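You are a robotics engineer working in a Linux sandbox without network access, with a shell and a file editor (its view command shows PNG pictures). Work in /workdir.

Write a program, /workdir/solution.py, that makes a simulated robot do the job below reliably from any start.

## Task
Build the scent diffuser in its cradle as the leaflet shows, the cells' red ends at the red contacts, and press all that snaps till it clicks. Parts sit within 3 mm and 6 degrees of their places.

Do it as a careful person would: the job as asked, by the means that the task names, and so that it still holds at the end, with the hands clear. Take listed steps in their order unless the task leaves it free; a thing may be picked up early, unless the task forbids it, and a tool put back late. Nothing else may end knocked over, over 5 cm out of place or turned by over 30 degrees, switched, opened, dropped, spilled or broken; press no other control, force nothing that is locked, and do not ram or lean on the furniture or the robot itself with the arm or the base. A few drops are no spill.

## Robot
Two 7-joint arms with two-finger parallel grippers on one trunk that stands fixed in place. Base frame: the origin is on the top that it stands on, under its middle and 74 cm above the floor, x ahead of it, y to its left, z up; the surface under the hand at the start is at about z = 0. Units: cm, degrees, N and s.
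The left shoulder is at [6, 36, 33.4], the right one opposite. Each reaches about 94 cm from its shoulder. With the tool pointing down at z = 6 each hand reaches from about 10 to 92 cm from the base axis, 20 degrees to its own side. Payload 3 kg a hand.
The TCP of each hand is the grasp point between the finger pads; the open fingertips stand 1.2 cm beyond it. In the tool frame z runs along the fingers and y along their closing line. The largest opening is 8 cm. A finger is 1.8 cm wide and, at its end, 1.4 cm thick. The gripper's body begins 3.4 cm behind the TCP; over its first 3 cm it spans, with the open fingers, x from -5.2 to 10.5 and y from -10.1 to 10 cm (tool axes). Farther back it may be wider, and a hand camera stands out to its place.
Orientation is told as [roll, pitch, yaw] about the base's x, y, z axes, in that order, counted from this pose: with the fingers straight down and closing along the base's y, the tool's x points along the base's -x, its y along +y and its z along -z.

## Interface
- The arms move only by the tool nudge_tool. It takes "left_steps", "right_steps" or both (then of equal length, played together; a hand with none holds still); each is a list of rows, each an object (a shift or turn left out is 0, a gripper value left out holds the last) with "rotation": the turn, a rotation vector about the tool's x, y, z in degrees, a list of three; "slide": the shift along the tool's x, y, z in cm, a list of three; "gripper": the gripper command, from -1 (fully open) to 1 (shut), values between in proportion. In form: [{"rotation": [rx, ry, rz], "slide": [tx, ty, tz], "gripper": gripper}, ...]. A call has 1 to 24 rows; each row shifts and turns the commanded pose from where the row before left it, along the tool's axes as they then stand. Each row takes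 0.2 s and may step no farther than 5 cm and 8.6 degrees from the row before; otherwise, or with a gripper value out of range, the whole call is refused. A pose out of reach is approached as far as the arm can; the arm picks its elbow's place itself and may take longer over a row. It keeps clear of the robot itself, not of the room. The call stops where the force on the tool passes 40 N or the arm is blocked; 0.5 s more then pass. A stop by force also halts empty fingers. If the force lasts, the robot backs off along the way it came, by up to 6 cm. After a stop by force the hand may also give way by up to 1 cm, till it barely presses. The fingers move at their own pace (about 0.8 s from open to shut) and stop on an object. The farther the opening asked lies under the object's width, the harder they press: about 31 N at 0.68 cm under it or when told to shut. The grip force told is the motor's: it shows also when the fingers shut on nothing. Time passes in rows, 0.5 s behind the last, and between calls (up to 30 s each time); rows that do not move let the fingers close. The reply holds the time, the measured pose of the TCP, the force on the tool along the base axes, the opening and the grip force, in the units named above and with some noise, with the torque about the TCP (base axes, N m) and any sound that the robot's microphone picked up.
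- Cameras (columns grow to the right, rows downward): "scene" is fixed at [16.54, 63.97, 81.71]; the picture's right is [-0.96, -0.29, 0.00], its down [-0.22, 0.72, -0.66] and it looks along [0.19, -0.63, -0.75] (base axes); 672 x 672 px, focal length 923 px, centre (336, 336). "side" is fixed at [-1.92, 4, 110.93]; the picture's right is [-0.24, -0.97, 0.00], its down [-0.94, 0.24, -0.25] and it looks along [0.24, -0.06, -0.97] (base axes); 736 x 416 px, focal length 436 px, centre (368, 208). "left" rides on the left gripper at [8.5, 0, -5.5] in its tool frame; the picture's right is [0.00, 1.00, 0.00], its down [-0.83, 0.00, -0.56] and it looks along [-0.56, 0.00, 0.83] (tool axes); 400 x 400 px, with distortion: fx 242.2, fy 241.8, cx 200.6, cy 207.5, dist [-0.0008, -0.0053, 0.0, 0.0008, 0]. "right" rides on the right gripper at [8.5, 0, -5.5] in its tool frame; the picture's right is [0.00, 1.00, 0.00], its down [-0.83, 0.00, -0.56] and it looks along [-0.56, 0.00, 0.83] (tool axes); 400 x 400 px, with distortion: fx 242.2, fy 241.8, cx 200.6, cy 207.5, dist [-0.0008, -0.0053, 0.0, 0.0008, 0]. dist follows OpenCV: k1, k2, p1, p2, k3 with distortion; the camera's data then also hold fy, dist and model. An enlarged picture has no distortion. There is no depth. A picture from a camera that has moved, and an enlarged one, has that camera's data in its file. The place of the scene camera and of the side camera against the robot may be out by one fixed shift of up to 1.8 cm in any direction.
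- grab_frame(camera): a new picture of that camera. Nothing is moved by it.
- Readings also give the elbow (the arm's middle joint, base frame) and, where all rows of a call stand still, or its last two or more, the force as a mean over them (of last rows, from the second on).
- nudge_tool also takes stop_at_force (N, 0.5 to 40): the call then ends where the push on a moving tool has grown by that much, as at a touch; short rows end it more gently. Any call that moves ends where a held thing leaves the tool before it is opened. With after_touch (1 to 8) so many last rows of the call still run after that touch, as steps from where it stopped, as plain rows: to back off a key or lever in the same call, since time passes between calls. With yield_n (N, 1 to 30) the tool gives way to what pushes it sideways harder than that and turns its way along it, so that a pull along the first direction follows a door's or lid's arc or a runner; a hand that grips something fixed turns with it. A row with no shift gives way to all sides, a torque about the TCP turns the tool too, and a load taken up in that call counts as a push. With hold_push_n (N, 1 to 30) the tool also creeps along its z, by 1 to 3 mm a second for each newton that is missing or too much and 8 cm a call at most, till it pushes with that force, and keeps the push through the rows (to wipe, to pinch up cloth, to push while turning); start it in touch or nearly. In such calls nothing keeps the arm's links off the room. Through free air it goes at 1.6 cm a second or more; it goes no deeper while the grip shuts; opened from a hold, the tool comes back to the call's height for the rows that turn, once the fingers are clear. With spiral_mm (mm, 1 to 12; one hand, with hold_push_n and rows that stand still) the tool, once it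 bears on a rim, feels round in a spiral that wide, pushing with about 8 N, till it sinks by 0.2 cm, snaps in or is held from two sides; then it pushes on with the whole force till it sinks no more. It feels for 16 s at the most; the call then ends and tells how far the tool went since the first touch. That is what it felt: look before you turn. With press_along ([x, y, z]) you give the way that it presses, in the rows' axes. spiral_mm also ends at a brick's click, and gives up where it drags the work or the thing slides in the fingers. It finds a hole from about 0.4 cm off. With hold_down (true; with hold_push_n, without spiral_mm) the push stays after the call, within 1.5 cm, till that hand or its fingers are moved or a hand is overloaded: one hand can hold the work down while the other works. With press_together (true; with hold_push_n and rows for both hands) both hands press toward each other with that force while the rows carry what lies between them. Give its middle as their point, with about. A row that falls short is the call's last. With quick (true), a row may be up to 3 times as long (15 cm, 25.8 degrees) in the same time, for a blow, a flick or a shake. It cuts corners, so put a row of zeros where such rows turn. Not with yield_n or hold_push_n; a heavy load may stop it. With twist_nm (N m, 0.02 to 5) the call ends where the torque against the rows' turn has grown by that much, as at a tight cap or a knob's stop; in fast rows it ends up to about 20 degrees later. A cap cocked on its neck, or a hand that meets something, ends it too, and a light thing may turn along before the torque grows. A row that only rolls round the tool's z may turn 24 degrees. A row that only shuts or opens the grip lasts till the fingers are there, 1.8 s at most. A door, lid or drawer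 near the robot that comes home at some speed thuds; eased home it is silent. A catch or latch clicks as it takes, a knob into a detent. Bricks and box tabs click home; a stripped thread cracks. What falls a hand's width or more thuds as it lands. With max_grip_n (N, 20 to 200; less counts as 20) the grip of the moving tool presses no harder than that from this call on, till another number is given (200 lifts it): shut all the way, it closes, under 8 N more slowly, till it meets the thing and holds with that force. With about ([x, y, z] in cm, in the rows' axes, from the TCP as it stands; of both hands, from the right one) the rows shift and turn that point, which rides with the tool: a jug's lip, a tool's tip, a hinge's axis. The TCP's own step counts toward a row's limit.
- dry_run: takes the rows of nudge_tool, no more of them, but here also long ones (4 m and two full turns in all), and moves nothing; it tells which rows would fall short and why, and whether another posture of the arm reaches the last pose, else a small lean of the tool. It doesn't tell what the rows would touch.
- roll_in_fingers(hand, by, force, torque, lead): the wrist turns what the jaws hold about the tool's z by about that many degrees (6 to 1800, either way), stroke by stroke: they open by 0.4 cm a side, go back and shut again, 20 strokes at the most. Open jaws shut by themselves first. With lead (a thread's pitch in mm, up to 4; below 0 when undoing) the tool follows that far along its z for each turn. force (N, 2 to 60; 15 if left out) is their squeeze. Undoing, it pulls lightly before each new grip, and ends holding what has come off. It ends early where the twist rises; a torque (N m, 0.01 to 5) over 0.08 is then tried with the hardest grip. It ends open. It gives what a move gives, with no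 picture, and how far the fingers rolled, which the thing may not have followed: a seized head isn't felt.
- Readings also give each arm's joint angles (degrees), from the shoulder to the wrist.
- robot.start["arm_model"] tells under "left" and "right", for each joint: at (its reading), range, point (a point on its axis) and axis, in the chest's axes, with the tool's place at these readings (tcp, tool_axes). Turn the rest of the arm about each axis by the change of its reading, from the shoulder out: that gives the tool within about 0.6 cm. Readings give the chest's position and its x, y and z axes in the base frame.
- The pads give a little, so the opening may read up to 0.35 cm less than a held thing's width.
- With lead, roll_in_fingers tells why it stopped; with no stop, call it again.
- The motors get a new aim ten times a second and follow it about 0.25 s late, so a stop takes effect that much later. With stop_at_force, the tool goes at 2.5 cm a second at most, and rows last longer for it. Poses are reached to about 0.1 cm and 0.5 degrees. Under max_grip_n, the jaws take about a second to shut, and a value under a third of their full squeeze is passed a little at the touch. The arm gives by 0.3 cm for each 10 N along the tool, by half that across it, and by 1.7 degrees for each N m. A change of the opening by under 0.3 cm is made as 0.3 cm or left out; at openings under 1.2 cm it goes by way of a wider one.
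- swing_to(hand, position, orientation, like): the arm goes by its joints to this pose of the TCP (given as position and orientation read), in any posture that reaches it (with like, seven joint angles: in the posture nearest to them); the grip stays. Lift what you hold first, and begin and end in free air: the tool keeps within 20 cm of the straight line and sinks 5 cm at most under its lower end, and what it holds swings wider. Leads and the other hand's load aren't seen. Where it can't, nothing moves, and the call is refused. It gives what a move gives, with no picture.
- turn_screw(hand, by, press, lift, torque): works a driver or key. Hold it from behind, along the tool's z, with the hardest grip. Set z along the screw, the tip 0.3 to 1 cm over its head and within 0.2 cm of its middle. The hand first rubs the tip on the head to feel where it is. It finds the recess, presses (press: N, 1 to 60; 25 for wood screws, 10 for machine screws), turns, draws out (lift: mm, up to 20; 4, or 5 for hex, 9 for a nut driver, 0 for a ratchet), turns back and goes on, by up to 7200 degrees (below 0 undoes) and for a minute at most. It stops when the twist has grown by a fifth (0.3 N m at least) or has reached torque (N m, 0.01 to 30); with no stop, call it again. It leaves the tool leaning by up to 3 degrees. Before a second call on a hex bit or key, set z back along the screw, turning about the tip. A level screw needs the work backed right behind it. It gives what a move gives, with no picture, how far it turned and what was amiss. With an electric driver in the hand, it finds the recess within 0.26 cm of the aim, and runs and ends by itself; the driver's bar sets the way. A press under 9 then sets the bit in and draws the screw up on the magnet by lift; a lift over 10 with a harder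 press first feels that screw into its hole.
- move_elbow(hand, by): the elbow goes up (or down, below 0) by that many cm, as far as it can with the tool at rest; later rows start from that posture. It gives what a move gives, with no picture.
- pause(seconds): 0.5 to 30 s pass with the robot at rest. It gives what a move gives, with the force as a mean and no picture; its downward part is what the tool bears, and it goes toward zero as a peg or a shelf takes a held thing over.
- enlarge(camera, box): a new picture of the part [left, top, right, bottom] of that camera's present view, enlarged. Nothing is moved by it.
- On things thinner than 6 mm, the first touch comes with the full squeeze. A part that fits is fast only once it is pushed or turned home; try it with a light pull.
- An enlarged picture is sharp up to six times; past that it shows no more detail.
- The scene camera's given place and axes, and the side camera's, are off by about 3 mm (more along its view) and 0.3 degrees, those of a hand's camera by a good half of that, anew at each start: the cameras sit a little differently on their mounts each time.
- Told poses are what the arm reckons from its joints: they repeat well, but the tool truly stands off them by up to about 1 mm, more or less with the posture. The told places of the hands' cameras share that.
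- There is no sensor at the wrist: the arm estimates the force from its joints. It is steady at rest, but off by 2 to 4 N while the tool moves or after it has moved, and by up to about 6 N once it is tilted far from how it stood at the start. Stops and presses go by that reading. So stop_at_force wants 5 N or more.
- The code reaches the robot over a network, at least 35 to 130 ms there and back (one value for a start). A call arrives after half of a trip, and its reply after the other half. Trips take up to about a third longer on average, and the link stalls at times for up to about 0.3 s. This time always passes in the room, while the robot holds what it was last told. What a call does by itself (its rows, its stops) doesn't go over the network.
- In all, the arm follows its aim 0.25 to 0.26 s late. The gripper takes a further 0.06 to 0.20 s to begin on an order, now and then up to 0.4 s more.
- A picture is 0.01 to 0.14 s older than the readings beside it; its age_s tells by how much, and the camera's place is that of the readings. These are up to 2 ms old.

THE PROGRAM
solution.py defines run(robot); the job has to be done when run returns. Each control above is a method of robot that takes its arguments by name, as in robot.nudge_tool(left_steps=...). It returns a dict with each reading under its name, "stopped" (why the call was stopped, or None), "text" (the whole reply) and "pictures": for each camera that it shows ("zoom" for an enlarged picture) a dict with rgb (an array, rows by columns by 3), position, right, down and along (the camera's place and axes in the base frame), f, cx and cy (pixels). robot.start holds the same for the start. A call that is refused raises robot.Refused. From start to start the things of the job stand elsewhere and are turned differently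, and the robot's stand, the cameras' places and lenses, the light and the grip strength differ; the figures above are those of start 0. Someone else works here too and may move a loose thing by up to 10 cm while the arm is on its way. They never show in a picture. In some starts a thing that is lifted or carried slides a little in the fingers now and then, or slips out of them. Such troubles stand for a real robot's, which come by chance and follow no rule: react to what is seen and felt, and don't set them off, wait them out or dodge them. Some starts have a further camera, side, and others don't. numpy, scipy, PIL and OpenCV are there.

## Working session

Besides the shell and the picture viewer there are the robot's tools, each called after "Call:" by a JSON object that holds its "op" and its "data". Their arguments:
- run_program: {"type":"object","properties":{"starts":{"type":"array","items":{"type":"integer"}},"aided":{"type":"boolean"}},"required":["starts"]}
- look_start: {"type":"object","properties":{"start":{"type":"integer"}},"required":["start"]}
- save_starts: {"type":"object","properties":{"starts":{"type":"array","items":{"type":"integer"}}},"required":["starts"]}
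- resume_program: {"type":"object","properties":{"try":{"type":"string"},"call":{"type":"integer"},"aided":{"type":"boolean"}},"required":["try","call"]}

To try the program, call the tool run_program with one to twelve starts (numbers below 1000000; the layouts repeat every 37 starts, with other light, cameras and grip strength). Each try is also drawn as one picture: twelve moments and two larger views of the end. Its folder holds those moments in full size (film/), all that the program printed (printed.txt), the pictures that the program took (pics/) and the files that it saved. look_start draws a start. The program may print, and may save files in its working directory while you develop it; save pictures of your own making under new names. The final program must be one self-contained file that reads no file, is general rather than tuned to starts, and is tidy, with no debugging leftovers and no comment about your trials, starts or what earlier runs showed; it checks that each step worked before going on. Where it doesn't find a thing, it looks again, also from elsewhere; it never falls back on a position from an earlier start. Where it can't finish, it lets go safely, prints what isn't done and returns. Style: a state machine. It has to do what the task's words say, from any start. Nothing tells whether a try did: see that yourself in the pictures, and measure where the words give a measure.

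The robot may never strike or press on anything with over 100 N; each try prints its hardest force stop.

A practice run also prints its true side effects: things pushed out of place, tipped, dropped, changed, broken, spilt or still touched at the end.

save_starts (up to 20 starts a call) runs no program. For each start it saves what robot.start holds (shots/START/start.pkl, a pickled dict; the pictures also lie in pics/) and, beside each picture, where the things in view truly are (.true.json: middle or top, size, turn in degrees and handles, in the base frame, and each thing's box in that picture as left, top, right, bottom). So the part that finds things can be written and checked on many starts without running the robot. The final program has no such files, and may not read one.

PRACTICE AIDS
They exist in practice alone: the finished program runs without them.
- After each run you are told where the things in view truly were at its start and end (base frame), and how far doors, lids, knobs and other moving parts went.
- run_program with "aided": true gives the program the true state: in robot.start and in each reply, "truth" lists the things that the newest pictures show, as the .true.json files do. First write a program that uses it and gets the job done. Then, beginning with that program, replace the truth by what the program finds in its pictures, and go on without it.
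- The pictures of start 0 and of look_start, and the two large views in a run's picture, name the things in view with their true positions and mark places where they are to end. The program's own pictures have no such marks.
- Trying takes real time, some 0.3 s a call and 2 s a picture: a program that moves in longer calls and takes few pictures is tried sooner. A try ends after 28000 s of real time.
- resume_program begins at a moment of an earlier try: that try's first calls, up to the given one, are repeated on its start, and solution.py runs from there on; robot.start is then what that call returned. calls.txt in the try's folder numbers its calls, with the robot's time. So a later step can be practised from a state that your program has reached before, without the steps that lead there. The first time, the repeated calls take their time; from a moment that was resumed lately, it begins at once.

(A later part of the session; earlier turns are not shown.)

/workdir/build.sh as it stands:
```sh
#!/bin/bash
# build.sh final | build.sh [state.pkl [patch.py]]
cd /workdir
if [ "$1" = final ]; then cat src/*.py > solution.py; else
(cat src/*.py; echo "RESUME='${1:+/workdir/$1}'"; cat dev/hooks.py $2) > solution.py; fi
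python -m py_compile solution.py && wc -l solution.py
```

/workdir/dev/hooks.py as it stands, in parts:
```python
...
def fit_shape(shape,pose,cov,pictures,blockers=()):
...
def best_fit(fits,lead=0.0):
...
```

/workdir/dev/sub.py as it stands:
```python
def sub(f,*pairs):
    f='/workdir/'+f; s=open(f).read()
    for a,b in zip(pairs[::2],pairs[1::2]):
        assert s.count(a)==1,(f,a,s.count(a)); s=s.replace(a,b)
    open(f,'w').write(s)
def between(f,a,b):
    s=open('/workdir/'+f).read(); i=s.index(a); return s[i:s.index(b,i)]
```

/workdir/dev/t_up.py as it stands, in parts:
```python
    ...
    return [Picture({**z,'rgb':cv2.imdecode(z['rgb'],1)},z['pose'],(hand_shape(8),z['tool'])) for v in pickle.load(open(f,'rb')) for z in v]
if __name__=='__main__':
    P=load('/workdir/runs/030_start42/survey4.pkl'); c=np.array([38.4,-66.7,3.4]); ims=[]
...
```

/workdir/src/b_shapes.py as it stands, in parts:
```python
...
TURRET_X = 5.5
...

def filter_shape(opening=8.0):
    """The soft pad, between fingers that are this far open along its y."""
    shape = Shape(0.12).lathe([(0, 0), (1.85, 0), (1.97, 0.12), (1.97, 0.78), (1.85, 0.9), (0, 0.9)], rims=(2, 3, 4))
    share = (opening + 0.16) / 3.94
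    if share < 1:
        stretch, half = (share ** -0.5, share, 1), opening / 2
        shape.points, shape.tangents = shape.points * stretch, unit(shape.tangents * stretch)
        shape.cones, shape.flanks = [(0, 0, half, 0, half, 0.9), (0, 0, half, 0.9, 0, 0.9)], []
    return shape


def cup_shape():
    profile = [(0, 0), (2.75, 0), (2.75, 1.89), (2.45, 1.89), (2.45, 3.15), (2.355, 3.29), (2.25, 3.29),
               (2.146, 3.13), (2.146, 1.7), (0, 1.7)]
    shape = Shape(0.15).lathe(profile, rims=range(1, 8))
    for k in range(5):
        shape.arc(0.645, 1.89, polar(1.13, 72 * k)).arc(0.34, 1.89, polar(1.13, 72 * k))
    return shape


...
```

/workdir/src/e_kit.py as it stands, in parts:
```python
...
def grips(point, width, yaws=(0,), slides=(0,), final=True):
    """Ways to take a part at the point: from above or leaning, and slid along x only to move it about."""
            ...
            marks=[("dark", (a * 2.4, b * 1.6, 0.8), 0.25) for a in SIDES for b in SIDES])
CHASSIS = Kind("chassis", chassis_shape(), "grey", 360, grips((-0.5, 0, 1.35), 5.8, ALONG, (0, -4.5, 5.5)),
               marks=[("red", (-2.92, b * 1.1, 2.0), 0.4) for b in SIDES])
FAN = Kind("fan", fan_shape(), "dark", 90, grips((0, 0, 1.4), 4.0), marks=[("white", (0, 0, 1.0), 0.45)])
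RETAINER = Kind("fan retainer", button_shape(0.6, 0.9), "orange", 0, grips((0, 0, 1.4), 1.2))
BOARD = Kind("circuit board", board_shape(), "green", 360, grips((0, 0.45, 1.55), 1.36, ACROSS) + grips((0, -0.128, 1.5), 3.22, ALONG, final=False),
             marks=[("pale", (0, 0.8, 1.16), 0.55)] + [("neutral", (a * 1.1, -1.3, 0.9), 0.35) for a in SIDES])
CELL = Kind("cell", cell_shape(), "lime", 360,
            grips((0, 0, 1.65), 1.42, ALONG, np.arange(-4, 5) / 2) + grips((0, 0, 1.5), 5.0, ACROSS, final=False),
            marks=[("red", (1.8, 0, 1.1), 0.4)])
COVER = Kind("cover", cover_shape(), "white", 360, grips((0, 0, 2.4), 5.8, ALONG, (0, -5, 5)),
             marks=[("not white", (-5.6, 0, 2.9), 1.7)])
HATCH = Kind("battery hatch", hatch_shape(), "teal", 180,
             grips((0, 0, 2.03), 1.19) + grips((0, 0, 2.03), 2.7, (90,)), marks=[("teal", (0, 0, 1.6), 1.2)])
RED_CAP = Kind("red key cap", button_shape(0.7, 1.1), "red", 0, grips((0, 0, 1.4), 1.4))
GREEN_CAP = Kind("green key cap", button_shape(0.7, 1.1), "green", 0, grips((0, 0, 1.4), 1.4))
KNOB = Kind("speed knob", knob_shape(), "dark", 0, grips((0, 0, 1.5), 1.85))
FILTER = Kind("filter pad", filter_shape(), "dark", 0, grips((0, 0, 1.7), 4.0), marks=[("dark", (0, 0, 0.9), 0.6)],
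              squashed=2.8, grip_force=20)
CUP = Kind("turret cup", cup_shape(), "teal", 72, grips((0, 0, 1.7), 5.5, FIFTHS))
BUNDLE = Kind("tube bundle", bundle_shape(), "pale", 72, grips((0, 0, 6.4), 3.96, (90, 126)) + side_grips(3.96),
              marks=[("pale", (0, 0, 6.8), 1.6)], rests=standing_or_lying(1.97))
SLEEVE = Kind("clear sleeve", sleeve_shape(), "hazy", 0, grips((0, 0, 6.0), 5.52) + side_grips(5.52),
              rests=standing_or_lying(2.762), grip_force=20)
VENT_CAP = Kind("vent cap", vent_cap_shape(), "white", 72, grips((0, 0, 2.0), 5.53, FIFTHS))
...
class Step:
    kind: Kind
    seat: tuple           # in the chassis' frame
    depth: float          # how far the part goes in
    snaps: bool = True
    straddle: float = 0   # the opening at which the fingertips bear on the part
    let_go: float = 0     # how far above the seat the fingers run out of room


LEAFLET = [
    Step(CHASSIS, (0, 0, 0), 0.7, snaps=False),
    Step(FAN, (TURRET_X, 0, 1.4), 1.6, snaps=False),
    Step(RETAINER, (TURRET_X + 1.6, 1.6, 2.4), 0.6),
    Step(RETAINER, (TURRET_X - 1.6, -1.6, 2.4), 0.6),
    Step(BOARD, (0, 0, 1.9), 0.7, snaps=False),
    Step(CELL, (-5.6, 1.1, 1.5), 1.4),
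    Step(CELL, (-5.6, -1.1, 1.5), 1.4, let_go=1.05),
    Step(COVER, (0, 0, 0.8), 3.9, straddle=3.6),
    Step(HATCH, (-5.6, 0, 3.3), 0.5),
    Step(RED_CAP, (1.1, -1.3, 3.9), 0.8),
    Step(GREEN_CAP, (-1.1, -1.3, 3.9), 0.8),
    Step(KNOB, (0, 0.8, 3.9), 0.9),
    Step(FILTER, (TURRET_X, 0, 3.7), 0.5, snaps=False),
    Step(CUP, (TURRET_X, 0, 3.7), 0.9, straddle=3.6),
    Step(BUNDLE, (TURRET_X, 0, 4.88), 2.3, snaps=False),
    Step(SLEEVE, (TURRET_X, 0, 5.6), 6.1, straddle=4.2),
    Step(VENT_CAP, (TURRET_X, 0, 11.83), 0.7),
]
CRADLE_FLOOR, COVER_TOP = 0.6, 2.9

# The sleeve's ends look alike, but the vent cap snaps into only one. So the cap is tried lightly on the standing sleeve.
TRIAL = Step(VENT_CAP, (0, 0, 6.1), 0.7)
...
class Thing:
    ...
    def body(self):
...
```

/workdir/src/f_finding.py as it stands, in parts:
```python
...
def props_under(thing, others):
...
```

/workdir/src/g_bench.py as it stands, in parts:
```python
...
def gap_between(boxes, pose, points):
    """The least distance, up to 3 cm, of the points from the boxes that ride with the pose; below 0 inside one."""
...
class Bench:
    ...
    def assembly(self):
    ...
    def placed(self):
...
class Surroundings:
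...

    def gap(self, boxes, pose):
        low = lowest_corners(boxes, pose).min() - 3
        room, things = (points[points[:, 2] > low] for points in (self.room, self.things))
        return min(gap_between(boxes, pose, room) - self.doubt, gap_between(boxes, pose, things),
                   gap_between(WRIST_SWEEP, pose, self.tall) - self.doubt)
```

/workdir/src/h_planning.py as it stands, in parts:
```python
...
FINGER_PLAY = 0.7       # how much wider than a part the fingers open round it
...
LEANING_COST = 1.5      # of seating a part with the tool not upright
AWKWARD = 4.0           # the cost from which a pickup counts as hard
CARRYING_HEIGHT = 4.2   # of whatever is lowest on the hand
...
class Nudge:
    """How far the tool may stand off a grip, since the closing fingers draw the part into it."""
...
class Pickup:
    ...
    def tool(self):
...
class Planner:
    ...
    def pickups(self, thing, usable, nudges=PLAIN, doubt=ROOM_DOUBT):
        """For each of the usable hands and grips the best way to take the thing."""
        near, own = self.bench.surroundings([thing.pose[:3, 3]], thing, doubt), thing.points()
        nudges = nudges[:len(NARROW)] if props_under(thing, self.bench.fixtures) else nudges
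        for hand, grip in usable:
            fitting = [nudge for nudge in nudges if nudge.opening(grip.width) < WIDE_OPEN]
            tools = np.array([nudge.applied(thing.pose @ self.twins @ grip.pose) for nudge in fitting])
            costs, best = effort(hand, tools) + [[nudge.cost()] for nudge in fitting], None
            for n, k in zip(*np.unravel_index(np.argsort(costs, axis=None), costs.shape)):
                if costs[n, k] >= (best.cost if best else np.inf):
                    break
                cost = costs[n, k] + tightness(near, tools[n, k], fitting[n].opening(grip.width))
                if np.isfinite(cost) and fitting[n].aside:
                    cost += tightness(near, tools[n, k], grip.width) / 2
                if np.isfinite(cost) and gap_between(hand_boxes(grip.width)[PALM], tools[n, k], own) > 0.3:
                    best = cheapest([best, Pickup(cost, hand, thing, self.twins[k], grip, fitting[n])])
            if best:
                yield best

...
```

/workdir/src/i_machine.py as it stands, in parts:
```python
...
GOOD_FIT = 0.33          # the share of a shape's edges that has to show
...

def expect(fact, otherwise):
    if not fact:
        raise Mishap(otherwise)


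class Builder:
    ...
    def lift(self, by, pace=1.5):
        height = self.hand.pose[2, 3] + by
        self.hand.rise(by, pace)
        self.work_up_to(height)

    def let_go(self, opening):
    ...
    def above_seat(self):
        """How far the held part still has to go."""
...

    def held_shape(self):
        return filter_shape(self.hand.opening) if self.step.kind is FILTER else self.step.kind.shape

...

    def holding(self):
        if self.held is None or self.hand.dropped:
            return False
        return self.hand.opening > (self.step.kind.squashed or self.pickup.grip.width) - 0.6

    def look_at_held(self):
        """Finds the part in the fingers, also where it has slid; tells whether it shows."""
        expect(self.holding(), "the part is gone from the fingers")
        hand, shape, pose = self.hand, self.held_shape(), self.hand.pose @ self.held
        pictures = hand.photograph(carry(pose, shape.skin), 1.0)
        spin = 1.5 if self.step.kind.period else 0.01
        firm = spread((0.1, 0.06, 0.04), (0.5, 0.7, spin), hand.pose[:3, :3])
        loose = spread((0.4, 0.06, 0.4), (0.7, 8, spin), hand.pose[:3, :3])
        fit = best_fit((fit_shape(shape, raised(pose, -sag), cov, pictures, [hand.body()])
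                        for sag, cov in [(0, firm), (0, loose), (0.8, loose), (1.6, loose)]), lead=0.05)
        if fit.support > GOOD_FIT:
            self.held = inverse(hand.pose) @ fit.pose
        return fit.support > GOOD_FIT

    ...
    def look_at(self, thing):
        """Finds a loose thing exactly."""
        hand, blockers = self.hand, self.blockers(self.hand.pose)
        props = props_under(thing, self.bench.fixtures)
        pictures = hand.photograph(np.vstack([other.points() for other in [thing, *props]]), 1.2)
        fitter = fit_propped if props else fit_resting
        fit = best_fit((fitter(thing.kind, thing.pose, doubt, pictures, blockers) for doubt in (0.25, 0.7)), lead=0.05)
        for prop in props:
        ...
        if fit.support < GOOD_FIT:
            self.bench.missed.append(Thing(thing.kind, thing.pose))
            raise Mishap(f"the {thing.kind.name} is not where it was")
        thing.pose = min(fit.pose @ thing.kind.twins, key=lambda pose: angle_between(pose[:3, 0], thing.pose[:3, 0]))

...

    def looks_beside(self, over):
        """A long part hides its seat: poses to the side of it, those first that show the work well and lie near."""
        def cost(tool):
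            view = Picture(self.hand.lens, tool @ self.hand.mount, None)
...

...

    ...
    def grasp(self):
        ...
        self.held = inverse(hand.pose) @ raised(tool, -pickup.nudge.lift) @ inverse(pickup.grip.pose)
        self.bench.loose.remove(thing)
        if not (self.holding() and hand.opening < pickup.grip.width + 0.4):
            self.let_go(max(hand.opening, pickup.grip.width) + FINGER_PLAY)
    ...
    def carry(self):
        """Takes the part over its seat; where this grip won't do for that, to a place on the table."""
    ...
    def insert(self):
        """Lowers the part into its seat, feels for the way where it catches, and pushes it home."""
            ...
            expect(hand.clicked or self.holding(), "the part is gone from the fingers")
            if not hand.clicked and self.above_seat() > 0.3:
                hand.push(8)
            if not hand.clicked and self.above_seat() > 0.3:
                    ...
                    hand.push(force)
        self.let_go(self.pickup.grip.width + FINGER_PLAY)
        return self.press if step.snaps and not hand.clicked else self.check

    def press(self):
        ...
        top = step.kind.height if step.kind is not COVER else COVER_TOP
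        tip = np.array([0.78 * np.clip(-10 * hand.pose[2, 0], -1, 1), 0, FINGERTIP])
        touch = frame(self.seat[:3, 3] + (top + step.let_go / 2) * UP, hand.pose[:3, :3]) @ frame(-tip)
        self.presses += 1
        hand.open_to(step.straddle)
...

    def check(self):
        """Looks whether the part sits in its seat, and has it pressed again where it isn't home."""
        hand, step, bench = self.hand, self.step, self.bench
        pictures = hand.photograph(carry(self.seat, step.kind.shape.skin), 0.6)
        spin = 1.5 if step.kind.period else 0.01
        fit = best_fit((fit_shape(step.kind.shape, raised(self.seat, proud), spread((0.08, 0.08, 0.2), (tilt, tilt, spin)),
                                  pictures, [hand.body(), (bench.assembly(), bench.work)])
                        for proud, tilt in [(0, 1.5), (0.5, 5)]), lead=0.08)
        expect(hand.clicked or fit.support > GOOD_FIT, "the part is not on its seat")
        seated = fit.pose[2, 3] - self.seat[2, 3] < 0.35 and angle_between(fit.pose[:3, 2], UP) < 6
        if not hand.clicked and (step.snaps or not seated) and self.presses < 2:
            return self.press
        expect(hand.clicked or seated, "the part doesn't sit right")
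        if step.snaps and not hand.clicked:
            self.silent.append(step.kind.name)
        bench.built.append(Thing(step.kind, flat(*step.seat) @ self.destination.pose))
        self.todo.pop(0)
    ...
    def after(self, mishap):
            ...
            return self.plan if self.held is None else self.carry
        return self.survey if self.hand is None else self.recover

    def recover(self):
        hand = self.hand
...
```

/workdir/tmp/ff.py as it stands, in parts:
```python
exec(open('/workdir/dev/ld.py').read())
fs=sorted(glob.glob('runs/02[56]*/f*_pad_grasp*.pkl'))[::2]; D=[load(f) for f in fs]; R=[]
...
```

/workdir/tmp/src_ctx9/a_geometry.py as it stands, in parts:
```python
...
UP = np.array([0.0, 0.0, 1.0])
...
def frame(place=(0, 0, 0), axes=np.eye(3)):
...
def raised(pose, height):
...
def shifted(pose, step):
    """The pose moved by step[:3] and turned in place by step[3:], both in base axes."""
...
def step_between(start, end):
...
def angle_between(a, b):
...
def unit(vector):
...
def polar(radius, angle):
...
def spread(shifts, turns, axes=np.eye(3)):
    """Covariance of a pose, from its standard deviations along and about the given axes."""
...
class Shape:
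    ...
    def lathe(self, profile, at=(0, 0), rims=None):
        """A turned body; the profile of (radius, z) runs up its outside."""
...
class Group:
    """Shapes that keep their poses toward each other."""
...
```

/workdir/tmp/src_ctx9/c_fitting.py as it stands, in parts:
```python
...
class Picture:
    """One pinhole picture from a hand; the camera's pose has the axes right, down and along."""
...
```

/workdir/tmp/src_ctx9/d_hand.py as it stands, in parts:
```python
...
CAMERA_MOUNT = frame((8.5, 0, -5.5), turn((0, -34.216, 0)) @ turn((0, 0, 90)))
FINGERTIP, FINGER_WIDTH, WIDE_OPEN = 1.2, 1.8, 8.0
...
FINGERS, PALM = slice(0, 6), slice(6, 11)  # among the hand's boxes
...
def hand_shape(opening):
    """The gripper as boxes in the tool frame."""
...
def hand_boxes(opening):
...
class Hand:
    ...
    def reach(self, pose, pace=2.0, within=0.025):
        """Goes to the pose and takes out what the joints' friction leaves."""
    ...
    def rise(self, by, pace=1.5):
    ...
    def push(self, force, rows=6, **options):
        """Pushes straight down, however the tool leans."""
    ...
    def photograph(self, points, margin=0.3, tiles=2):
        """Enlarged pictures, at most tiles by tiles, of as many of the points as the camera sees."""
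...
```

```bash
cd /workdir && cp -r src tmp/src_ctx10 && cat > tmp/e.py <<'E'
import sys; sys.path.insert(0,'/workdir/dev')
from sub import *
sub('src/b_shapes.py',between('src/b_shapes.py','def filter_shape','def cup_shape'),'''def filter_shape():
    return Shape(0.12).lathe([(0, 0), (1.85, 0), (1.97, 0.12), (1.97, 0.78), (1.85, 0.9), (0, 0.9)], rims=(2, 3, 4))


def squashed_filter_shape(opening, bulge):
    """The soft pad between fingers that are this far open along its y; along x it swells by the factor."""
    shape, stretch, half = filter_shape(), (bulge, (opening + 0.16) / 3.94, 1), opening / 2
    shape.points, shape.tangents = shape.points * stretch, unit(shape.tangents * stretch)
    shape.cones, shape.flanks = [(0, 0, half, 0, half, 0.9), (0, 0, half, 0.9, 0, 0.9)], []
    return shape


''')
sub('src/e_kit.py','grips((-0.5, 0, 1.35)','grips((-0.5, 0, 1.47)',
between('src/e_kit.py','    snaps: bool = True','CRADLE_FLOOR, COVER_TOP'),'''    snaps: bool = True
    pushes: tuple = (8, 15, 21)   # the forces that are tried while the fingers hold it
    proud: float = 0.3    # how far above the seat it may rest before it is pushed home
    straddle: float = 0   # the opening at which the fingertips bear on the part
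    let_go: float = 0     # how far above the seat the fingers run out of room


LEAFLET = [
    Step(CHASSIS, (0, 0, 0), 0.7, snaps=False, pushes=()),
    Step(FAN, (TURRET_X, 0, 1.4), 1.6, snaps=False, pushes=(10,)),
    Step(RETAINER, (TURRET_X + 1.6, 1.6, 2.4), 0.6),
    Step(RETAINER, (TURRET_X - 1.6, -1.6, 2.4), 0.6),
    Step(BOARD, (0, 0, 1.9), 0.7, snaps=False, pushes=(10,)),
    Step(CELL, (-5.6, 1.1, 1.5), 1.4, proud=0.7),
    Step(CELL, (-5.6, -1.1, 1.5), 1.4, let_go=1.05),
    Step(COVER, (0, 0, 0.8), 3.9, straddle=3.6),
    Step(HATCH, (-5.6, 0, 3.3), 0.5),
    Step(RED_CAP, (1.1, -1.3, 3.9), 0.8),
    Step(GREEN_CAP, (-1.1, -1.3, 3.9), 0.8),
    Step(KNOB, (0, 0.8, 3.9), 0.9),
    Step(FILTER, (TURRET_X, 0, 3.7), 0.5, snaps=False),
    Step(CUP, (TURRET_X, 0, 3.7), 0.9, straddle=3.6),
    Step(BUNDLE, (TURRET_X, 0, 4.88), 2.3, snaps=False, pushes=(10,)),
    Step(SLEEVE, (TURRET_X, 0, 5.6), 6.1, straddle=4.2),
    Step(VENT_CAP, (TURRET_X, 0, 11.83), 0.7),
]
''')
sub('src/g_bench.py','''    def gap(self, boxes, pose):
        low''','''    def hide(self, place, eye):
        """Whether one of the things stands in the line of sight."""
        away, ray = self.things - place, unit(eye - place)
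        return bool((np.linalg.norm(np.cross(away, ray), axis=1)[away @ ray > 0.5] < 0.5).any())

    def gap(self, boxes, pose):
        low''')
sub('src/h_planning.py','''AWKWARD = 4.0 ''','''BLIND_COST = 2.5        # of a pickup from whose approach another thing hides the part
AWKWARD = 4.0 ''',
'''        for hand, grip in usable:
''','''        top = np.r_[thing.pose[:2, 3], own[:, 2].max()]
        for hand, grip in usable:
''',
'''                if np.isfinite(cost) and gap_between(hand_boxes(grip.width)[PALM], tools[n, k], own) > 0.3:
''','''                if np.isfinite(cost) and gap_between(hand_boxes(grip.width)[PALM], tools[n, k], own) > 0.3:
                    cost += BLIND_COST * near.hide(top, (raised(tools[n, k], 3) @ CAMERA_MOUNT)[:3, 3])
''')
sub('src/i_machine.py',
'''def expect(fact''','''class Askew(Mishap):
    """The part lies on its seat, but not in it."""


def expect(fact''',
'''        self.hand.rise(by, pace)
        self.work_up_to''','''        self.hand.reach(raised(self.hand.pose, by), pace, within=0.3)
        self.work_up_to''',
between('src/i_machine.py','    def held_shape(self)','    def holding(self)'),'''    def held_shapes(self):
        """The shapes that the held part may have."""
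        if self.step.kind is FILTER:
            return [squashed_filter_shape(self.hand.opening, bulge) for bulge in (1.0, 1.04, 1.08, 1.12, 1.16)]
        return [self.step.kind.shape]

    def blockers(self, tool):
        """What hides things from the camera of the hand at work, at this tool pose."""
        load = [] if self.held is None else [(self.held_shapes()[-1], tool @ self.held)]
        return [(hand_shape(self.hand.opening), tool), *load]

''',
'''        hand, shape, pose = self.hand, self.held_shape(), self.hand.pose @ self.held
        pictures = hand.photograph(carry(pose, shape.skin), 1.0)
''','''        hand, shapes, pose = self.hand, self.held_shapes(), self.hand.pose @ self.held
        pictures = hand.photograph(carry(pose, shapes[-1].skin), 1.0)
''',
'''        fit = best_fit((fit_shape(shape, raised(pose, -sag), cov, pictures, [hand.body()])
''','''        fit = best_fit((best_fit(fit_shape(shape, raised(pose, -sag), cov, pictures, [hand.body()]) for shape in shapes)
''',
'''        hand, blockers = self.hand, self.blockers(self.hand.pose)
        props = props_under(thing, self.bench.fixtures)
''','''        hand, bench = self.hand, self.bench
        blockers = self.blockers(hand.pose) + [other.body() for other in bench.placed() + bench.loose if other is not thing]
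        props = props_under(thing, bench.fixtures)
''',
'''            self.bench.missed.append(Thing(thing.kind, thing.pose))
''','''            bench.missed.append(Thing(thing.kind, thing.pose))
            hand.shunned.append(self.pickup.tool())
''',
'''        self.bench.loose.remove(thing)
''','''        self.bench.loose = [other for other in self.bench.loose if other is not thing]
''',
between('src/i_machine.py','            if not hand.clicked and self.above_seat() > 0.3:\n                hand.push(8)','        self.let_go(self.pickup.grip.width + FINGER_PLAY)\n        return self.press if'),
'''            for force, options in [(8, {}), (12, {"spiral_mm": 2}), (18 if step.snaps else 12, {})]:
                if not hand.clicked and self.above_seat() > step.proud:
                    hand.push(force, **options)
            expect(hand.clicked or self.above_seat() < step.proud, "the part doesn't go in")
            for force in step.pushes:
                if not hand.clicked:
                    hand.push(force)
''',
'''        tip = np.array([0.78 * np.clip(-10 * hand.pose[2, 0], -1, 1), 0, FINGERTIP])
        touch = frame(self.seat[:3, 3] + (top + step.let_go / 2) * UP, hand.pose[:3, :3]) @ frame(-tip)
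''','''        axes = (self.seat @ self.pickup.grip.pose)[:3, :3]
        tip = np.array([0.78 * np.clip(-10 * axes[2, 0], -1, 1), 0, FINGERTIP])
        touch = frame(self.seat[:3, 3] + (top + step.let_go / 2) * UP, axes) @ frame(-tip)
''',
'''        pictures = hand.photograph(carry(self.seat, step.kind.shape.skin), 0.6)
''','''        pictures = hand.photograph(carry(self.seat, step.kind.shape.skin), 0.9)
''',
'''spread((0.08, 0.08, 0.2), (tilt, tilt, spin)),''','''spread((aside, aside, 0.2), (tilt, tilt, spin)),''',
'''for proud, tilt in [(0, 1.5), (0.5, 5)]), lead=0.08)''','''for proud, aside, tilt in [(0, 0.08, 1.5), (0.4, 0.1, 5), (0.6, 0.4, 10)]), lead=0.08)''',
'''        expect(hand.clicked or seated, "the part doesn't sit right")
''','''        if not (hand.clicked or seated):
            self.pickup = Pickup(0, hand, Thing(step.kind, frame(fit.pose[:3, 3], self.seat[:3, :3])), np.eye(4), self.pickup.grip, Nudge())
            raise Askew("the part doesn't sit right")
''',
'''        return self.survey if self.hand is None else self.recover

''','''        if isinstance(mishap, Askew):
            return self.take_back
        return self.survey if self.hand is None else self.recover

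    def take_back(self):
        """Lifts the part off its seat, to put it in anew."""
        self.presses, self.may_be_seated = 0, True
        self.grasp()
        self.lift(self.step.depth, 1.0)
        return self.carry

''')
E
python tmp/e.py && grep -n "filter_shape\|held_shape" src/*.py && cat dev/tr.py | head -30
cat > dev/t_check.py <<'E'
from t_up import *
from multiprocessing import Pool
def un(z): return Picture({**z,'rgb':cv2.imdecode(z['rgb'],1)},z['pose'],(hand_shape(z['opening']),z['tool']))
K={k.name:k for k in globals().values() if isinstance(k,Kind)}
def one(f):
    pose,cov,fp,sup,pics,bl,built=pickle.load(open(f,'rb')); pics=[un(z) for z in pics]
    if not pics: return
    step=LEAFLET[len(built)-1]; work=bl[1][1]; asm=Group(*((K[n].shape,p) for n,p in built))
    seat=pose.copy(); seat[2,3]-=0.5*(cov[3,3]>10); spin=1.5 if step.kind.period else .01
    Fs=[fit_shape(step.kind.shape,raised(seat,p),spread((a,a,.2),(t,t,spin)),pics,[pics[0].hand,(asm,work)]) for p,a,t in[(0,.08,1.5),(.4,.1,5),(.6,.4,10)]]
    F=best_fit(Fs,lead=.08); d=step_between(seat,F.pose)
    return f[14:],step.snaps,[x is F for x in Fs].index(True),np.array([x.support for x in Fs]).round(2),d.round(2),d[2]<.35 and angle_between(F.pose[:3,2],UP)<6
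if __name__=='__main__':
    fs=sorted(glob.glob('/workdir/runs/03[3-9]*/f*_check_check.pkl')); print(len(fs))
    with Pool(8) as P:
        for r in P.imap(one,fs):
            if r and (r[2] or not r[5] or r[3].max()<.42): print(*r)
E
cd dev && time OMP_NUM_THREADS=1 python t_check.py
```

```text
src/b_shapes.py:100:def filter_shape():
src/b_shapes.py:104:def squashed_filter_shape(opening, bulge):
src/b_shapes.py:106:    shape, stretch, half = filter_shape(), (bulge, (opening + 0.16) / 3.94, 1), opening / 2
src/e_kit.py:85:FILTER = Kind("filter pad", filter_shape(), "dark", 0, grips((0, 0, 1.7), 4.0), marks=[("dark", (0, 0, 0.9), 0.6)],
src/i_machine.py:169:    def held_shapes(self):
src/i_machine.py:172:            return [squashed_filter_shape(self.hand.opening, bulge) for bulge in (1.0, 1.04, 1.08, 1.12, 1.16)]
src/i_machine.py:177:        load = [] if self.held is None else [(self.held_shapes()[-1], tool @ self.held)]
src/i_machine.py:188:        hand, shapes, pose = self.hand, self.held_shapes(), self.hand.pose @ self.held
from sv import *
NAME={'diffuser chassis':'chassis','small fan':'fan','fan retainer':'retainer','circuit board':'board','battery cell':'cell','diffuser cover':'cover','battery hatch':'hatch','red key cap':'red cap','green key cap':'green cap','speed knob':'knob','filter pad':'filter','turret cup':'cup','scented tube bundle':'bundle','clear sleeve':'sleeve','vent cap':'vent cap'}
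ALL=pickle.load(open('/workdir/tmp/allt.pkl','rb'))
def truth(s): return [(NAME[t['name']],t) for t in ALL[s%37] if t['name'] in NAME]
STARTS=sorted({int(f.split('_start')[1].split('/')[0]) for f in glob.glob('/workdir/runs/*/survey.pkl')}-{0,1})

KN={'chassis':CHASSIS,'fan':FAN,'retainer':RETAINER,'board':BOARD,'cell':CELL,'cover':COVER,'hatch':HATCH,'red cap':RED_CAP,'green cap':GREEN_CAP,'knob':KNOB,'filter':FILTER,'cup':CUP,'bundle':BUNDLE,'sleeve':SLEEVE,'vent cap':VENT_CAP}
309
033_start78/f089_pad_check_check.pkl False 1 [0.36 0.7  0.51] [ 0.31 -0.04  0.28 -2.7  -7.2   0.  ] False
039_start83/f094_pad_check_check.pkl False 2 [0.27 0.33 0.39] [ -0.38  -0.16   0.65 -10.49  11.32   0.05] False
039_start83/f095_pad_check_check.pkl False 0 [0.31 0.38 0.37] [-0.02  0.12  0.43 -0.39  0.18  0.  ] False
039_start83/f096_pad_check_check.pkl False 2 [0.29 0.38 0.58] [-0.5  -0.31  0.41 -8.65 12.62 -0.12] False
039_start83/f097_pad_check_check.pkl False 2 [0.3  0.37 0.4 ] [-0.33 -0.14  0.64 -9.71  9.75  0.03] False
039_start92/f107_bundle_check_check.pkl False 1 [0.44 0.6  0.48] [ 0.02 -0.02 -0.07  0.11  0.21  0.19] True
039_start95/f066_hatch_check_check.pkl True 1 [0.43 0.52 0.42] [ 0.01 -0.1   0.   -0.37  0.8   0.29] True
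real	0m32.696s
user	1m1.576s
sys	0m2.315s
```

```bash
cd /workdir && python - <<'E'
import sys; sys.path.insert(0,'/workdir/dev')
from sub import *
sub('dev/t_check.py',"    Fs=[fit_shape(step.kind.shape,raised(seat,p),spread((a,a,.2),(t,t,spin)),pics,[pics[0].hand,(asm,work)]) for p,a,t in[(0,.08,1.5),(.4,.1,5),(.6,.4,10)]]",
"""    H=[((0,0,0),.08,1.5),((0,0,.4),.1,5)]+[((*polar(.4,a),.4,*polar(11,a-90),0),.2,4) for a in range(0,360,60)]
    Fs=[fit_shape(step.kind.shape,shifted(seat,p),spread((a,a,.2),(t,t,spin)),pics,[pics[0].hand,(asm,work)]) for p,a,t in H]""")
E
cd dev && time OMP_NUM_THREADS=1 python t_check.py
```

```text
309
033_start78/f089_pad_check_check.pkl False 1 [0.36 0.7  0.7  0.49 0.3  0.28 0.39 0.71] [ 0.31 -0.04  0.28 -2.7  -7.2   0.  ] False
039_start83/f094_pad_check_check.pkl False 5 [0.27 0.33 0.37 0.39 0.37 0.56 0.57 0.29] [-0.54 -0.34  0.47 -9.51 14.18 -0.96] False
039_start83/f095_pad_check_check.pkl False 5 [0.31 0.38 0.36 0.39 0.36 0.55 0.56 0.39] [-0.49 -0.32  0.44 -8.08 13.4  -0.8 ] False
039_start83/f096_pad_check_check.pkl False 6 [0.29 0.38 0.38 0.38 0.38 0.44 0.56 0.33] [-0.5  -0.32  0.41 -8.96 12.65  0.62] False
039_start83/f097_pad_check_check.pkl False 6 [0.3  0.37 0.32 0.38 0.37 0.43 0.55 0.38] [-0.48 -0.32  0.44 -8.8  13.03  0.63] False
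039_start92/f107_bundle_check_check.pkl False 1 [0.44 0.6  0.26 0.29 0.25 0.35 0.34 0.24] [ 0.02 -0.02 -0.07  0.11  0.21  0.19] True
039_start95/f066_hatch_check_check.pkl True 1 [0.43 0.52 0.4  0.42 0.44 0.44 0.43 0.38] [ 0.01 -0.1   0.   -0.37  0.8   0.29] True
real	1m21.561s
user	2m36.207s
sys	0m4.006s
```

```bash
cd /workdir && grep -n -B14 "TRUE cover \[-18.45\|TRUE cover \[-33\. " runs/0[23]*/log.txt | cut -c1-230; grep -ho "'heard': '[^']*'" runs/0[23]*/log.txt | sort | uniq -c
```

```text
runs/026_start39/log.txt-129-    080_cell_align_work s0.54 n1154 p4 d[-0.   -0.01 -0.02 -0.02  0.1  -0.01]
runs/026_start39/log.txt-130-     ~ slid #520 t450.7 (held 15.5s) insert [-0.09  0.01  0.82] -> [-0.08  0.    1.3 ] [23.4  9.6  3.5] y-90.0 t1 w2.09 tcp[23.4   9.52  4.8 ]
runs/026_start39/log.txt-131-     # 529 push 10  {'heard': 'snap'} F[-0.1 -0.4  3.9] w0.0 z2.71
runs/026_start39/log.txt-132-     ~ moved #529 press cell [23.4  9.6  3.5] y-90.0 t1 -> [23.4  9.6  2.9] y-90.0 t1
runs/026_start39/log.txt-133-    081_cell_check_check s0.69 n174 p1 d[-0.03 -0.06  0.06 -0.17 -0.13  0.28]
runs/026_start39/log.txt-134-    TRUE cell [-5.56 -1.17  2.3 ] y0 t1 clicked
runs/026_start39/log.txt-135-== step 7 cover call 533 t 465 real 512
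runs/026_start39/log.txt-136-  plan right cost 1.6 at [13.59  9.12  2.69] yaw -264 lean 30 final False call 533
runs/026_start39/log.txt-137-    082_cover_approach_genexpr s0.72 n707 p2 d[-0.05 -0.04 -0.1  -0.05 -0.   -0.31]
runs/026_start39/log.txt-138-    083_cover_grasp_genexpr s0.74 n440 p4 d[ 0.02 -0.04 -0.02  0.13 -0.06 -0.04]
runs/026_start39/log.txt-139-    084_cover_grasp_genexpr s0.74 n440 p4 d[ 0.02 -0.04 -0.02  0.14 -0.06 -0.04]
runs/026_start39/log.txt-140-  carry cost 6.9 stage [19.5 22.5  0. ] [74.0, 30.1, 8.5, 121.9, -12.5, 58.9, -3.6]
runs/026_start39/log.txt-141-    085_cover_set_down_genexpr s0.73 n428 p4 d[-0.04  0.   -0.04 -0.28  0.2  -0.02]
runs/026_start39/log.txt-142-    086_cover_set_down_genexpr s0.73 n428 p4 d[-0.04  0.   -0.05 -0.27  0.22 -0.03]
runs/026_start39/log.txt:143:    TRUE cover [-18.45  -5.1    1.1 ] y-70 t0 clicked
--
runs/026_start42/log.txt-153-    075_cell_align_work s0.53 n1380 p4 d[ 0.01 -0.03 -0.04  0.    0.08  0.01]
runs/026_start42/log.txt-154-     ~ slid #520 t512.5 (held 18.6s) insert [ 0.06 -0.    0.93] -> [0.22 0.14 1.36] [ 28.4 -30.4   3.5] y-90.0 t9 w2.04 tcp[ 28.25 -30.57   4.87]
runs/026_start42/log.txt-155-     # 529 push 10  {'heard': 'snap'} F[1.1 4.9 6.9] w0.0 z2.81
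runs/026_start42/log.txt-156-     ~ moved #529 press cell [ 28.4 -30.4   3.5] y-90.0 t9 -> [ 28.5 -30.4   3. ] y-90.0 t2
runs/026_start42/log.txt-157-    076_cell_check_check s0.73 n172 p1 d[ 0.03  0.05  0.16 -2.52  0.12  0.09]
runs/026_start42/log.txt-158-    TRUE cell [-5.71 -1.02  2.4 ] y-0 t2 clicked
runs/026_start42/log.txt-159-== step 7 cover call 533 t 528 real 553
runs/026_start42/log.txt-160-  plan right cost 0.2 at [ 27.93 -67.29   2.4 ] yaw 14 lean 0 final False call 533
runs/026_start42/log.txt-161-    077_cover_approach_genexpr s0.85 n416 p4 d[-0.14  0.01 -0.08  0.05 -0.04 -0.03]
runs/026_start42/log.txt-162-    078_cover_grasp_genexpr s0.78 n347 p4 d[ 0.03 -0.   -0.06  0.12 -0.15 -0.12]
runs/026_start42/log.txt-163-    079_cover_grasp_genexpr s0.78 n347 p4 d[ 0.03 -0.   -0.06  0.12 -0.16 -0.12]
runs/026_start42/log.txt-164-  carry cost 7.2 stage [31.5 -3.   0. ] [-46.1, 14.5, -6.3, 157.7, 11.3, 7.8, -77.9]
runs/026_start42/log.txt-165-    080_cover_set_down_genexpr s0.81 n346 p4 d[ 0.03  0.   -0.01  0.08 -0.16  0.31]
runs/026_start42/log.txt-166-    081_cover_set_down_genexpr s0.81 n346 p4 d[ 0.03  0.   -0.01  0.08 -0.17  0.31]
runs/026_start42/log.txt:167:    TRUE cover [-33.     1.97   1.1 ] y-50 t0 clicked
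    452 'heard': 'snap'
      2 'heard': 'snap, snap'
      4 'heard': 'thud'
```

```bash
cd /workdir && cat > tmp/e.py <<'E'
import sys; sys.path.insert(0,'/workdir/dev')
from sub import *
sub('src/i_machine.py',
between('src/i_machine.py','    def check(self):','        bench.built.append'),'''    def check(self):
        """A click tells that the part is home. Without one it is looked at, and pressed again or put in anew."""
        hand, step, bench = self.hand, self.step, self.bench
        if not hand.clicked:
            pose = self.look_at_seat()
            seated = pose[2, 3] - self.seat[2, 3] < 0.35 and angle_between(pose[:3, 2], UP) < 6
            if (step.snaps or not seated) and self.presses < 2:
                return self.press
            if not seated:
                self.pickup = Pickup(0, hand, Thing(step.kind, frame(pose[:3, 3], self.seat[:3, :3])), np.eye(4), self.pickup.grip, Nudge())
                raise Askew("the part doesn't sit right")
            self.silent += [step.kind.name] * step.snaps
''',
'''    def looks_beside(self''','''    def look_at_seat(self):
        """The pose of the part that was let go over its seat: in it, proud of it, or with one side on its rim."""
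        hand, kind = self.hand, self.step.kind
        pictures = hand.photograph(carry(self.seat, kind.shape.skin), 0.9)
        blockers, spin = [hand.body(), (self.bench.assembly(), self.bench.work)], 1.5 if kind.period else 0.01
        guesses = [((0, 0, 0), 0.08, 1.5), ((0, 0, 0.4), 0.1, 5)]
        guesses += [((*polar(0.4, side), 0.4, *polar(11, side - 90)), 0.2, 4) for side in range(0, 360, 60)]
        fit = best_fit((fit_shape(kind.shape, shifted(self.seat, step), spread((doubt, doubt, 0.2), (tilt, tilt, spin)), pictures, blockers)
                        for step, doubt, tilt in guesses), lead=0.08)
        expect(fit.support > GOOD_FIT, "the part is not on its seat")
        return fit.pose

    def looks_beside(self''')
E
python tmp/e.py; ./build.sh; cat dev/t_plan.py; cat dev/sv.py | head -20; cat dev/dig.py; nproc; free -g
```

```text
2217 solution.py
from t_room import *
def sim(s,make=bench_of):
    b=make(s); at=None; out=[]; t0=time.time(); worst=0
    for main in LEAFLET:
        txt=''; odd=False
        for k in range(9):
            step=TRIAL if main.kind is SLEEVE and b.sleeve_needs_trial() else main
            p=Planner(b,HANDS,step).best_pickup(at)
            if p is None: txt+='NONE'; odd=True; b.loose.remove(b.all_of(main.kind)[0]); d=Destination(0,np.eye(4),True); break
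            at=p.hand; b.loose.remove(p.thing); d=Planner(b,HANDS,step).destination(p.hand,p.grip,p.thing.pose[:3,3]); lean=angle_between(p.tool()[:3,2],-UP)
            txt+=('T' if step is TRIAL else '')+f'{p.hand.side[0]}{p.cost:.0f}'+(f'/{lean:.0f}d' if lean>3 else '')+(f'n{p.nudge.aside},{p.nudge.skew},{p.nudge.lift}' if p.nudge.cost() else '')+(f'>{d.cost:.0f}' if d.seat else f'~,')
            odd|=p.cost>4 or p.nudge.cost()>0 or d.seat and d.cost>4
            if d.seat and step is TRIAL: b.loose.append(p.thing); b.note_trial(.11*len(b.sleeve_trials)); txt+=','; continue
            if d.seat: break
            b.loose.append(Thing(step.kind,d.pose))
        else: txt+='LOOP'; odd=True; d=Destination(0,np.eye(4),True); b.loose.remove(b.all_of(main.kind)[0])
        b.built.append(Thing(main.kind,flat(*main.seat)@d.pose))
        if odd or (main.kind is SLEEVE and k>5): out.append(main.kind.name.split()[-1][:4]+':'+txt)
    return f'{s} ({b.work[0,3]:.0f},{b.work[1,3]:.0f}) {time.time()-t0:.0f}s '+' '.join(out)
if __name__=='__main__':
    from multiprocessing import Pool
    cv2.setNumThreads(1)
    with Pool(2) as P: print('\n'.join(P.map(sim,[int(a) for a in sys.argv[1:]] or STARTS,1)))
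import sys,pickle,glob; sys.path[:0]=['/workdir/dev','/workdir/tmp']
from core import *
from mont import mont
def survey(s):
    f=sorted(glob.glob(f'/workdir/runs/*_start{s}/survey.pkl'))[-1]; V=pickle.load(open(f,'rb')); out=[]
    for v in V:
        ps=[]
        for z in v:
            p=Picture({**z,'rgb':cv2.imdecode(z['rgb'],1)},z['pose'],(hand_shape(8),z['tool'])); p.tool=z['tool']; p.side=z['side']; p.hand=(hand_shape(8),z['tool']); ps.append(p)
        out.append(ps)
    return out
def whole(v): return np.vstack([np.hstack([v[0].rgb,v[1].rgb]),np.hstack([v[2].rgb,v[3].rgb])])[::-1,::-1,::-1]
if __name__=='__main__':
    mont([whole(v) for s in sys.argv[1:] for v in survey(int(s))],5,380)
import sys,re,glob
def dig(d,width=190):
    L=open(d+'/log.txt').read().split('\n'); step=''; out=[]; last=None; n=0
    for i,l in enumerate(L):
        if l.startswith('=='): step=' '.join(l.split()[2:-6])
        keep=l.lstrip().startswith(('!!','~','END','cpu'))
        if l.lstrip().startswith('!!'):
            l=re.sub(r'\(array\((\[.*?\])\), (\S+), (\[.*\])\)',lambda m:re.sub(r'\s+','',m[1])+' w'+m[2],l)
            prev=L[i-1].strip()
            if prev.startswith('dry'): l+=' | '+re.sub(r'.*\(row \d+: the arm would ','',prev)[:60]
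            elif re.match(r'\d\d\d_',prev): l+=' | '+prev[:26]+' '+' '.join(prev.split()[1:3])
        if l.lstrip().startswith('~') and (('cell' in step and (' insert ' in l or ' press ' in l)) or ('set_down' in l and ' w7.' in l) or ('pad' in step and ' insert ' in l)) or l.startswith('cpu'): keep=False
        if 'stock box' in l or 'wedge cap' in l: keep=False
        if ('passed' in l and 'force' in l) or 'blocked' in l: keep=True
        if 'TRIAL' in l or 'leant' in l: keep=True
        if 'TRUE' in l and 'clicked' not in l and step.split()[-1] not in('chassis','fan','board','pad','bundle') and 'check' in L[i-1]: keep=True; l+=' NOCLICK'
        if 'TRUE clear' in l and 'check' in L[i-1]: keep=True
        if keep:
            key=re.sub(r'[-\d.]+','',l)[:40]
            if key==last: n+=1
            else: n=0
            last=key
            if n<2: out.append((step.split()[0]+step.split()[-1][:4]+' '+re.sub(r'\s+',' ',l.strip()))[:width])
            elif n==2: out.append('   ...')
    print('#####',d); print('\n'.join(out if len(out)<26 else out[:20]+['  ......']+out[-5:]))
for a in sys.argv[1:]:
    for d in sorted(glob.glob(f'/workdir/runs/{a}*')): dig(d)
2
               total        used        free      shared  buff/cache   available
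Mem:               3           0           3           0           0           3
Swap:              0           0           0
```

```bash
cd /workdir/dev && cat core.py | head; time python t_plan.py 82 85
```

```text
import glob
for _f in sorted(glob.glob('/workdir/src/*.py')): exec(compile(open(_f).read(),_f,'exec'))
np.set_printoptions(precision=3,suppress=True,linewidth=200)
def campose(c):
    A=np.c_[c['right'],c['down'],c['along']]; u,_,v=np.linalg.svd(A); return frame(c['position'],u@v)
def overlay(pic,bodies,blockers=(),size=None,gain=1.4,pad=25,flip=True):
    im=np.clip(pic.rgb[:,:,::-1]*gain,0,255).astype(np.uint8); U=[]
    for sh,po in bodies:
        P,T,_=visible_edges(sh,po,pic.eye,blockers); u=pic.project(P)[0]; U.append(u[pic.shows(u)])
    U=np.vstack(U)
82 (30,14) 23s 
85 (30,-6) 27s cove:l3/30dn0,16,0~,l0>0 slee:l0~,r1/46d~,Tr0>0,r1/44d~,l2/46d~,Tr0>0,l0>0
real	0m29.388s
user	0m53.091s
sys	0m0.274s
```

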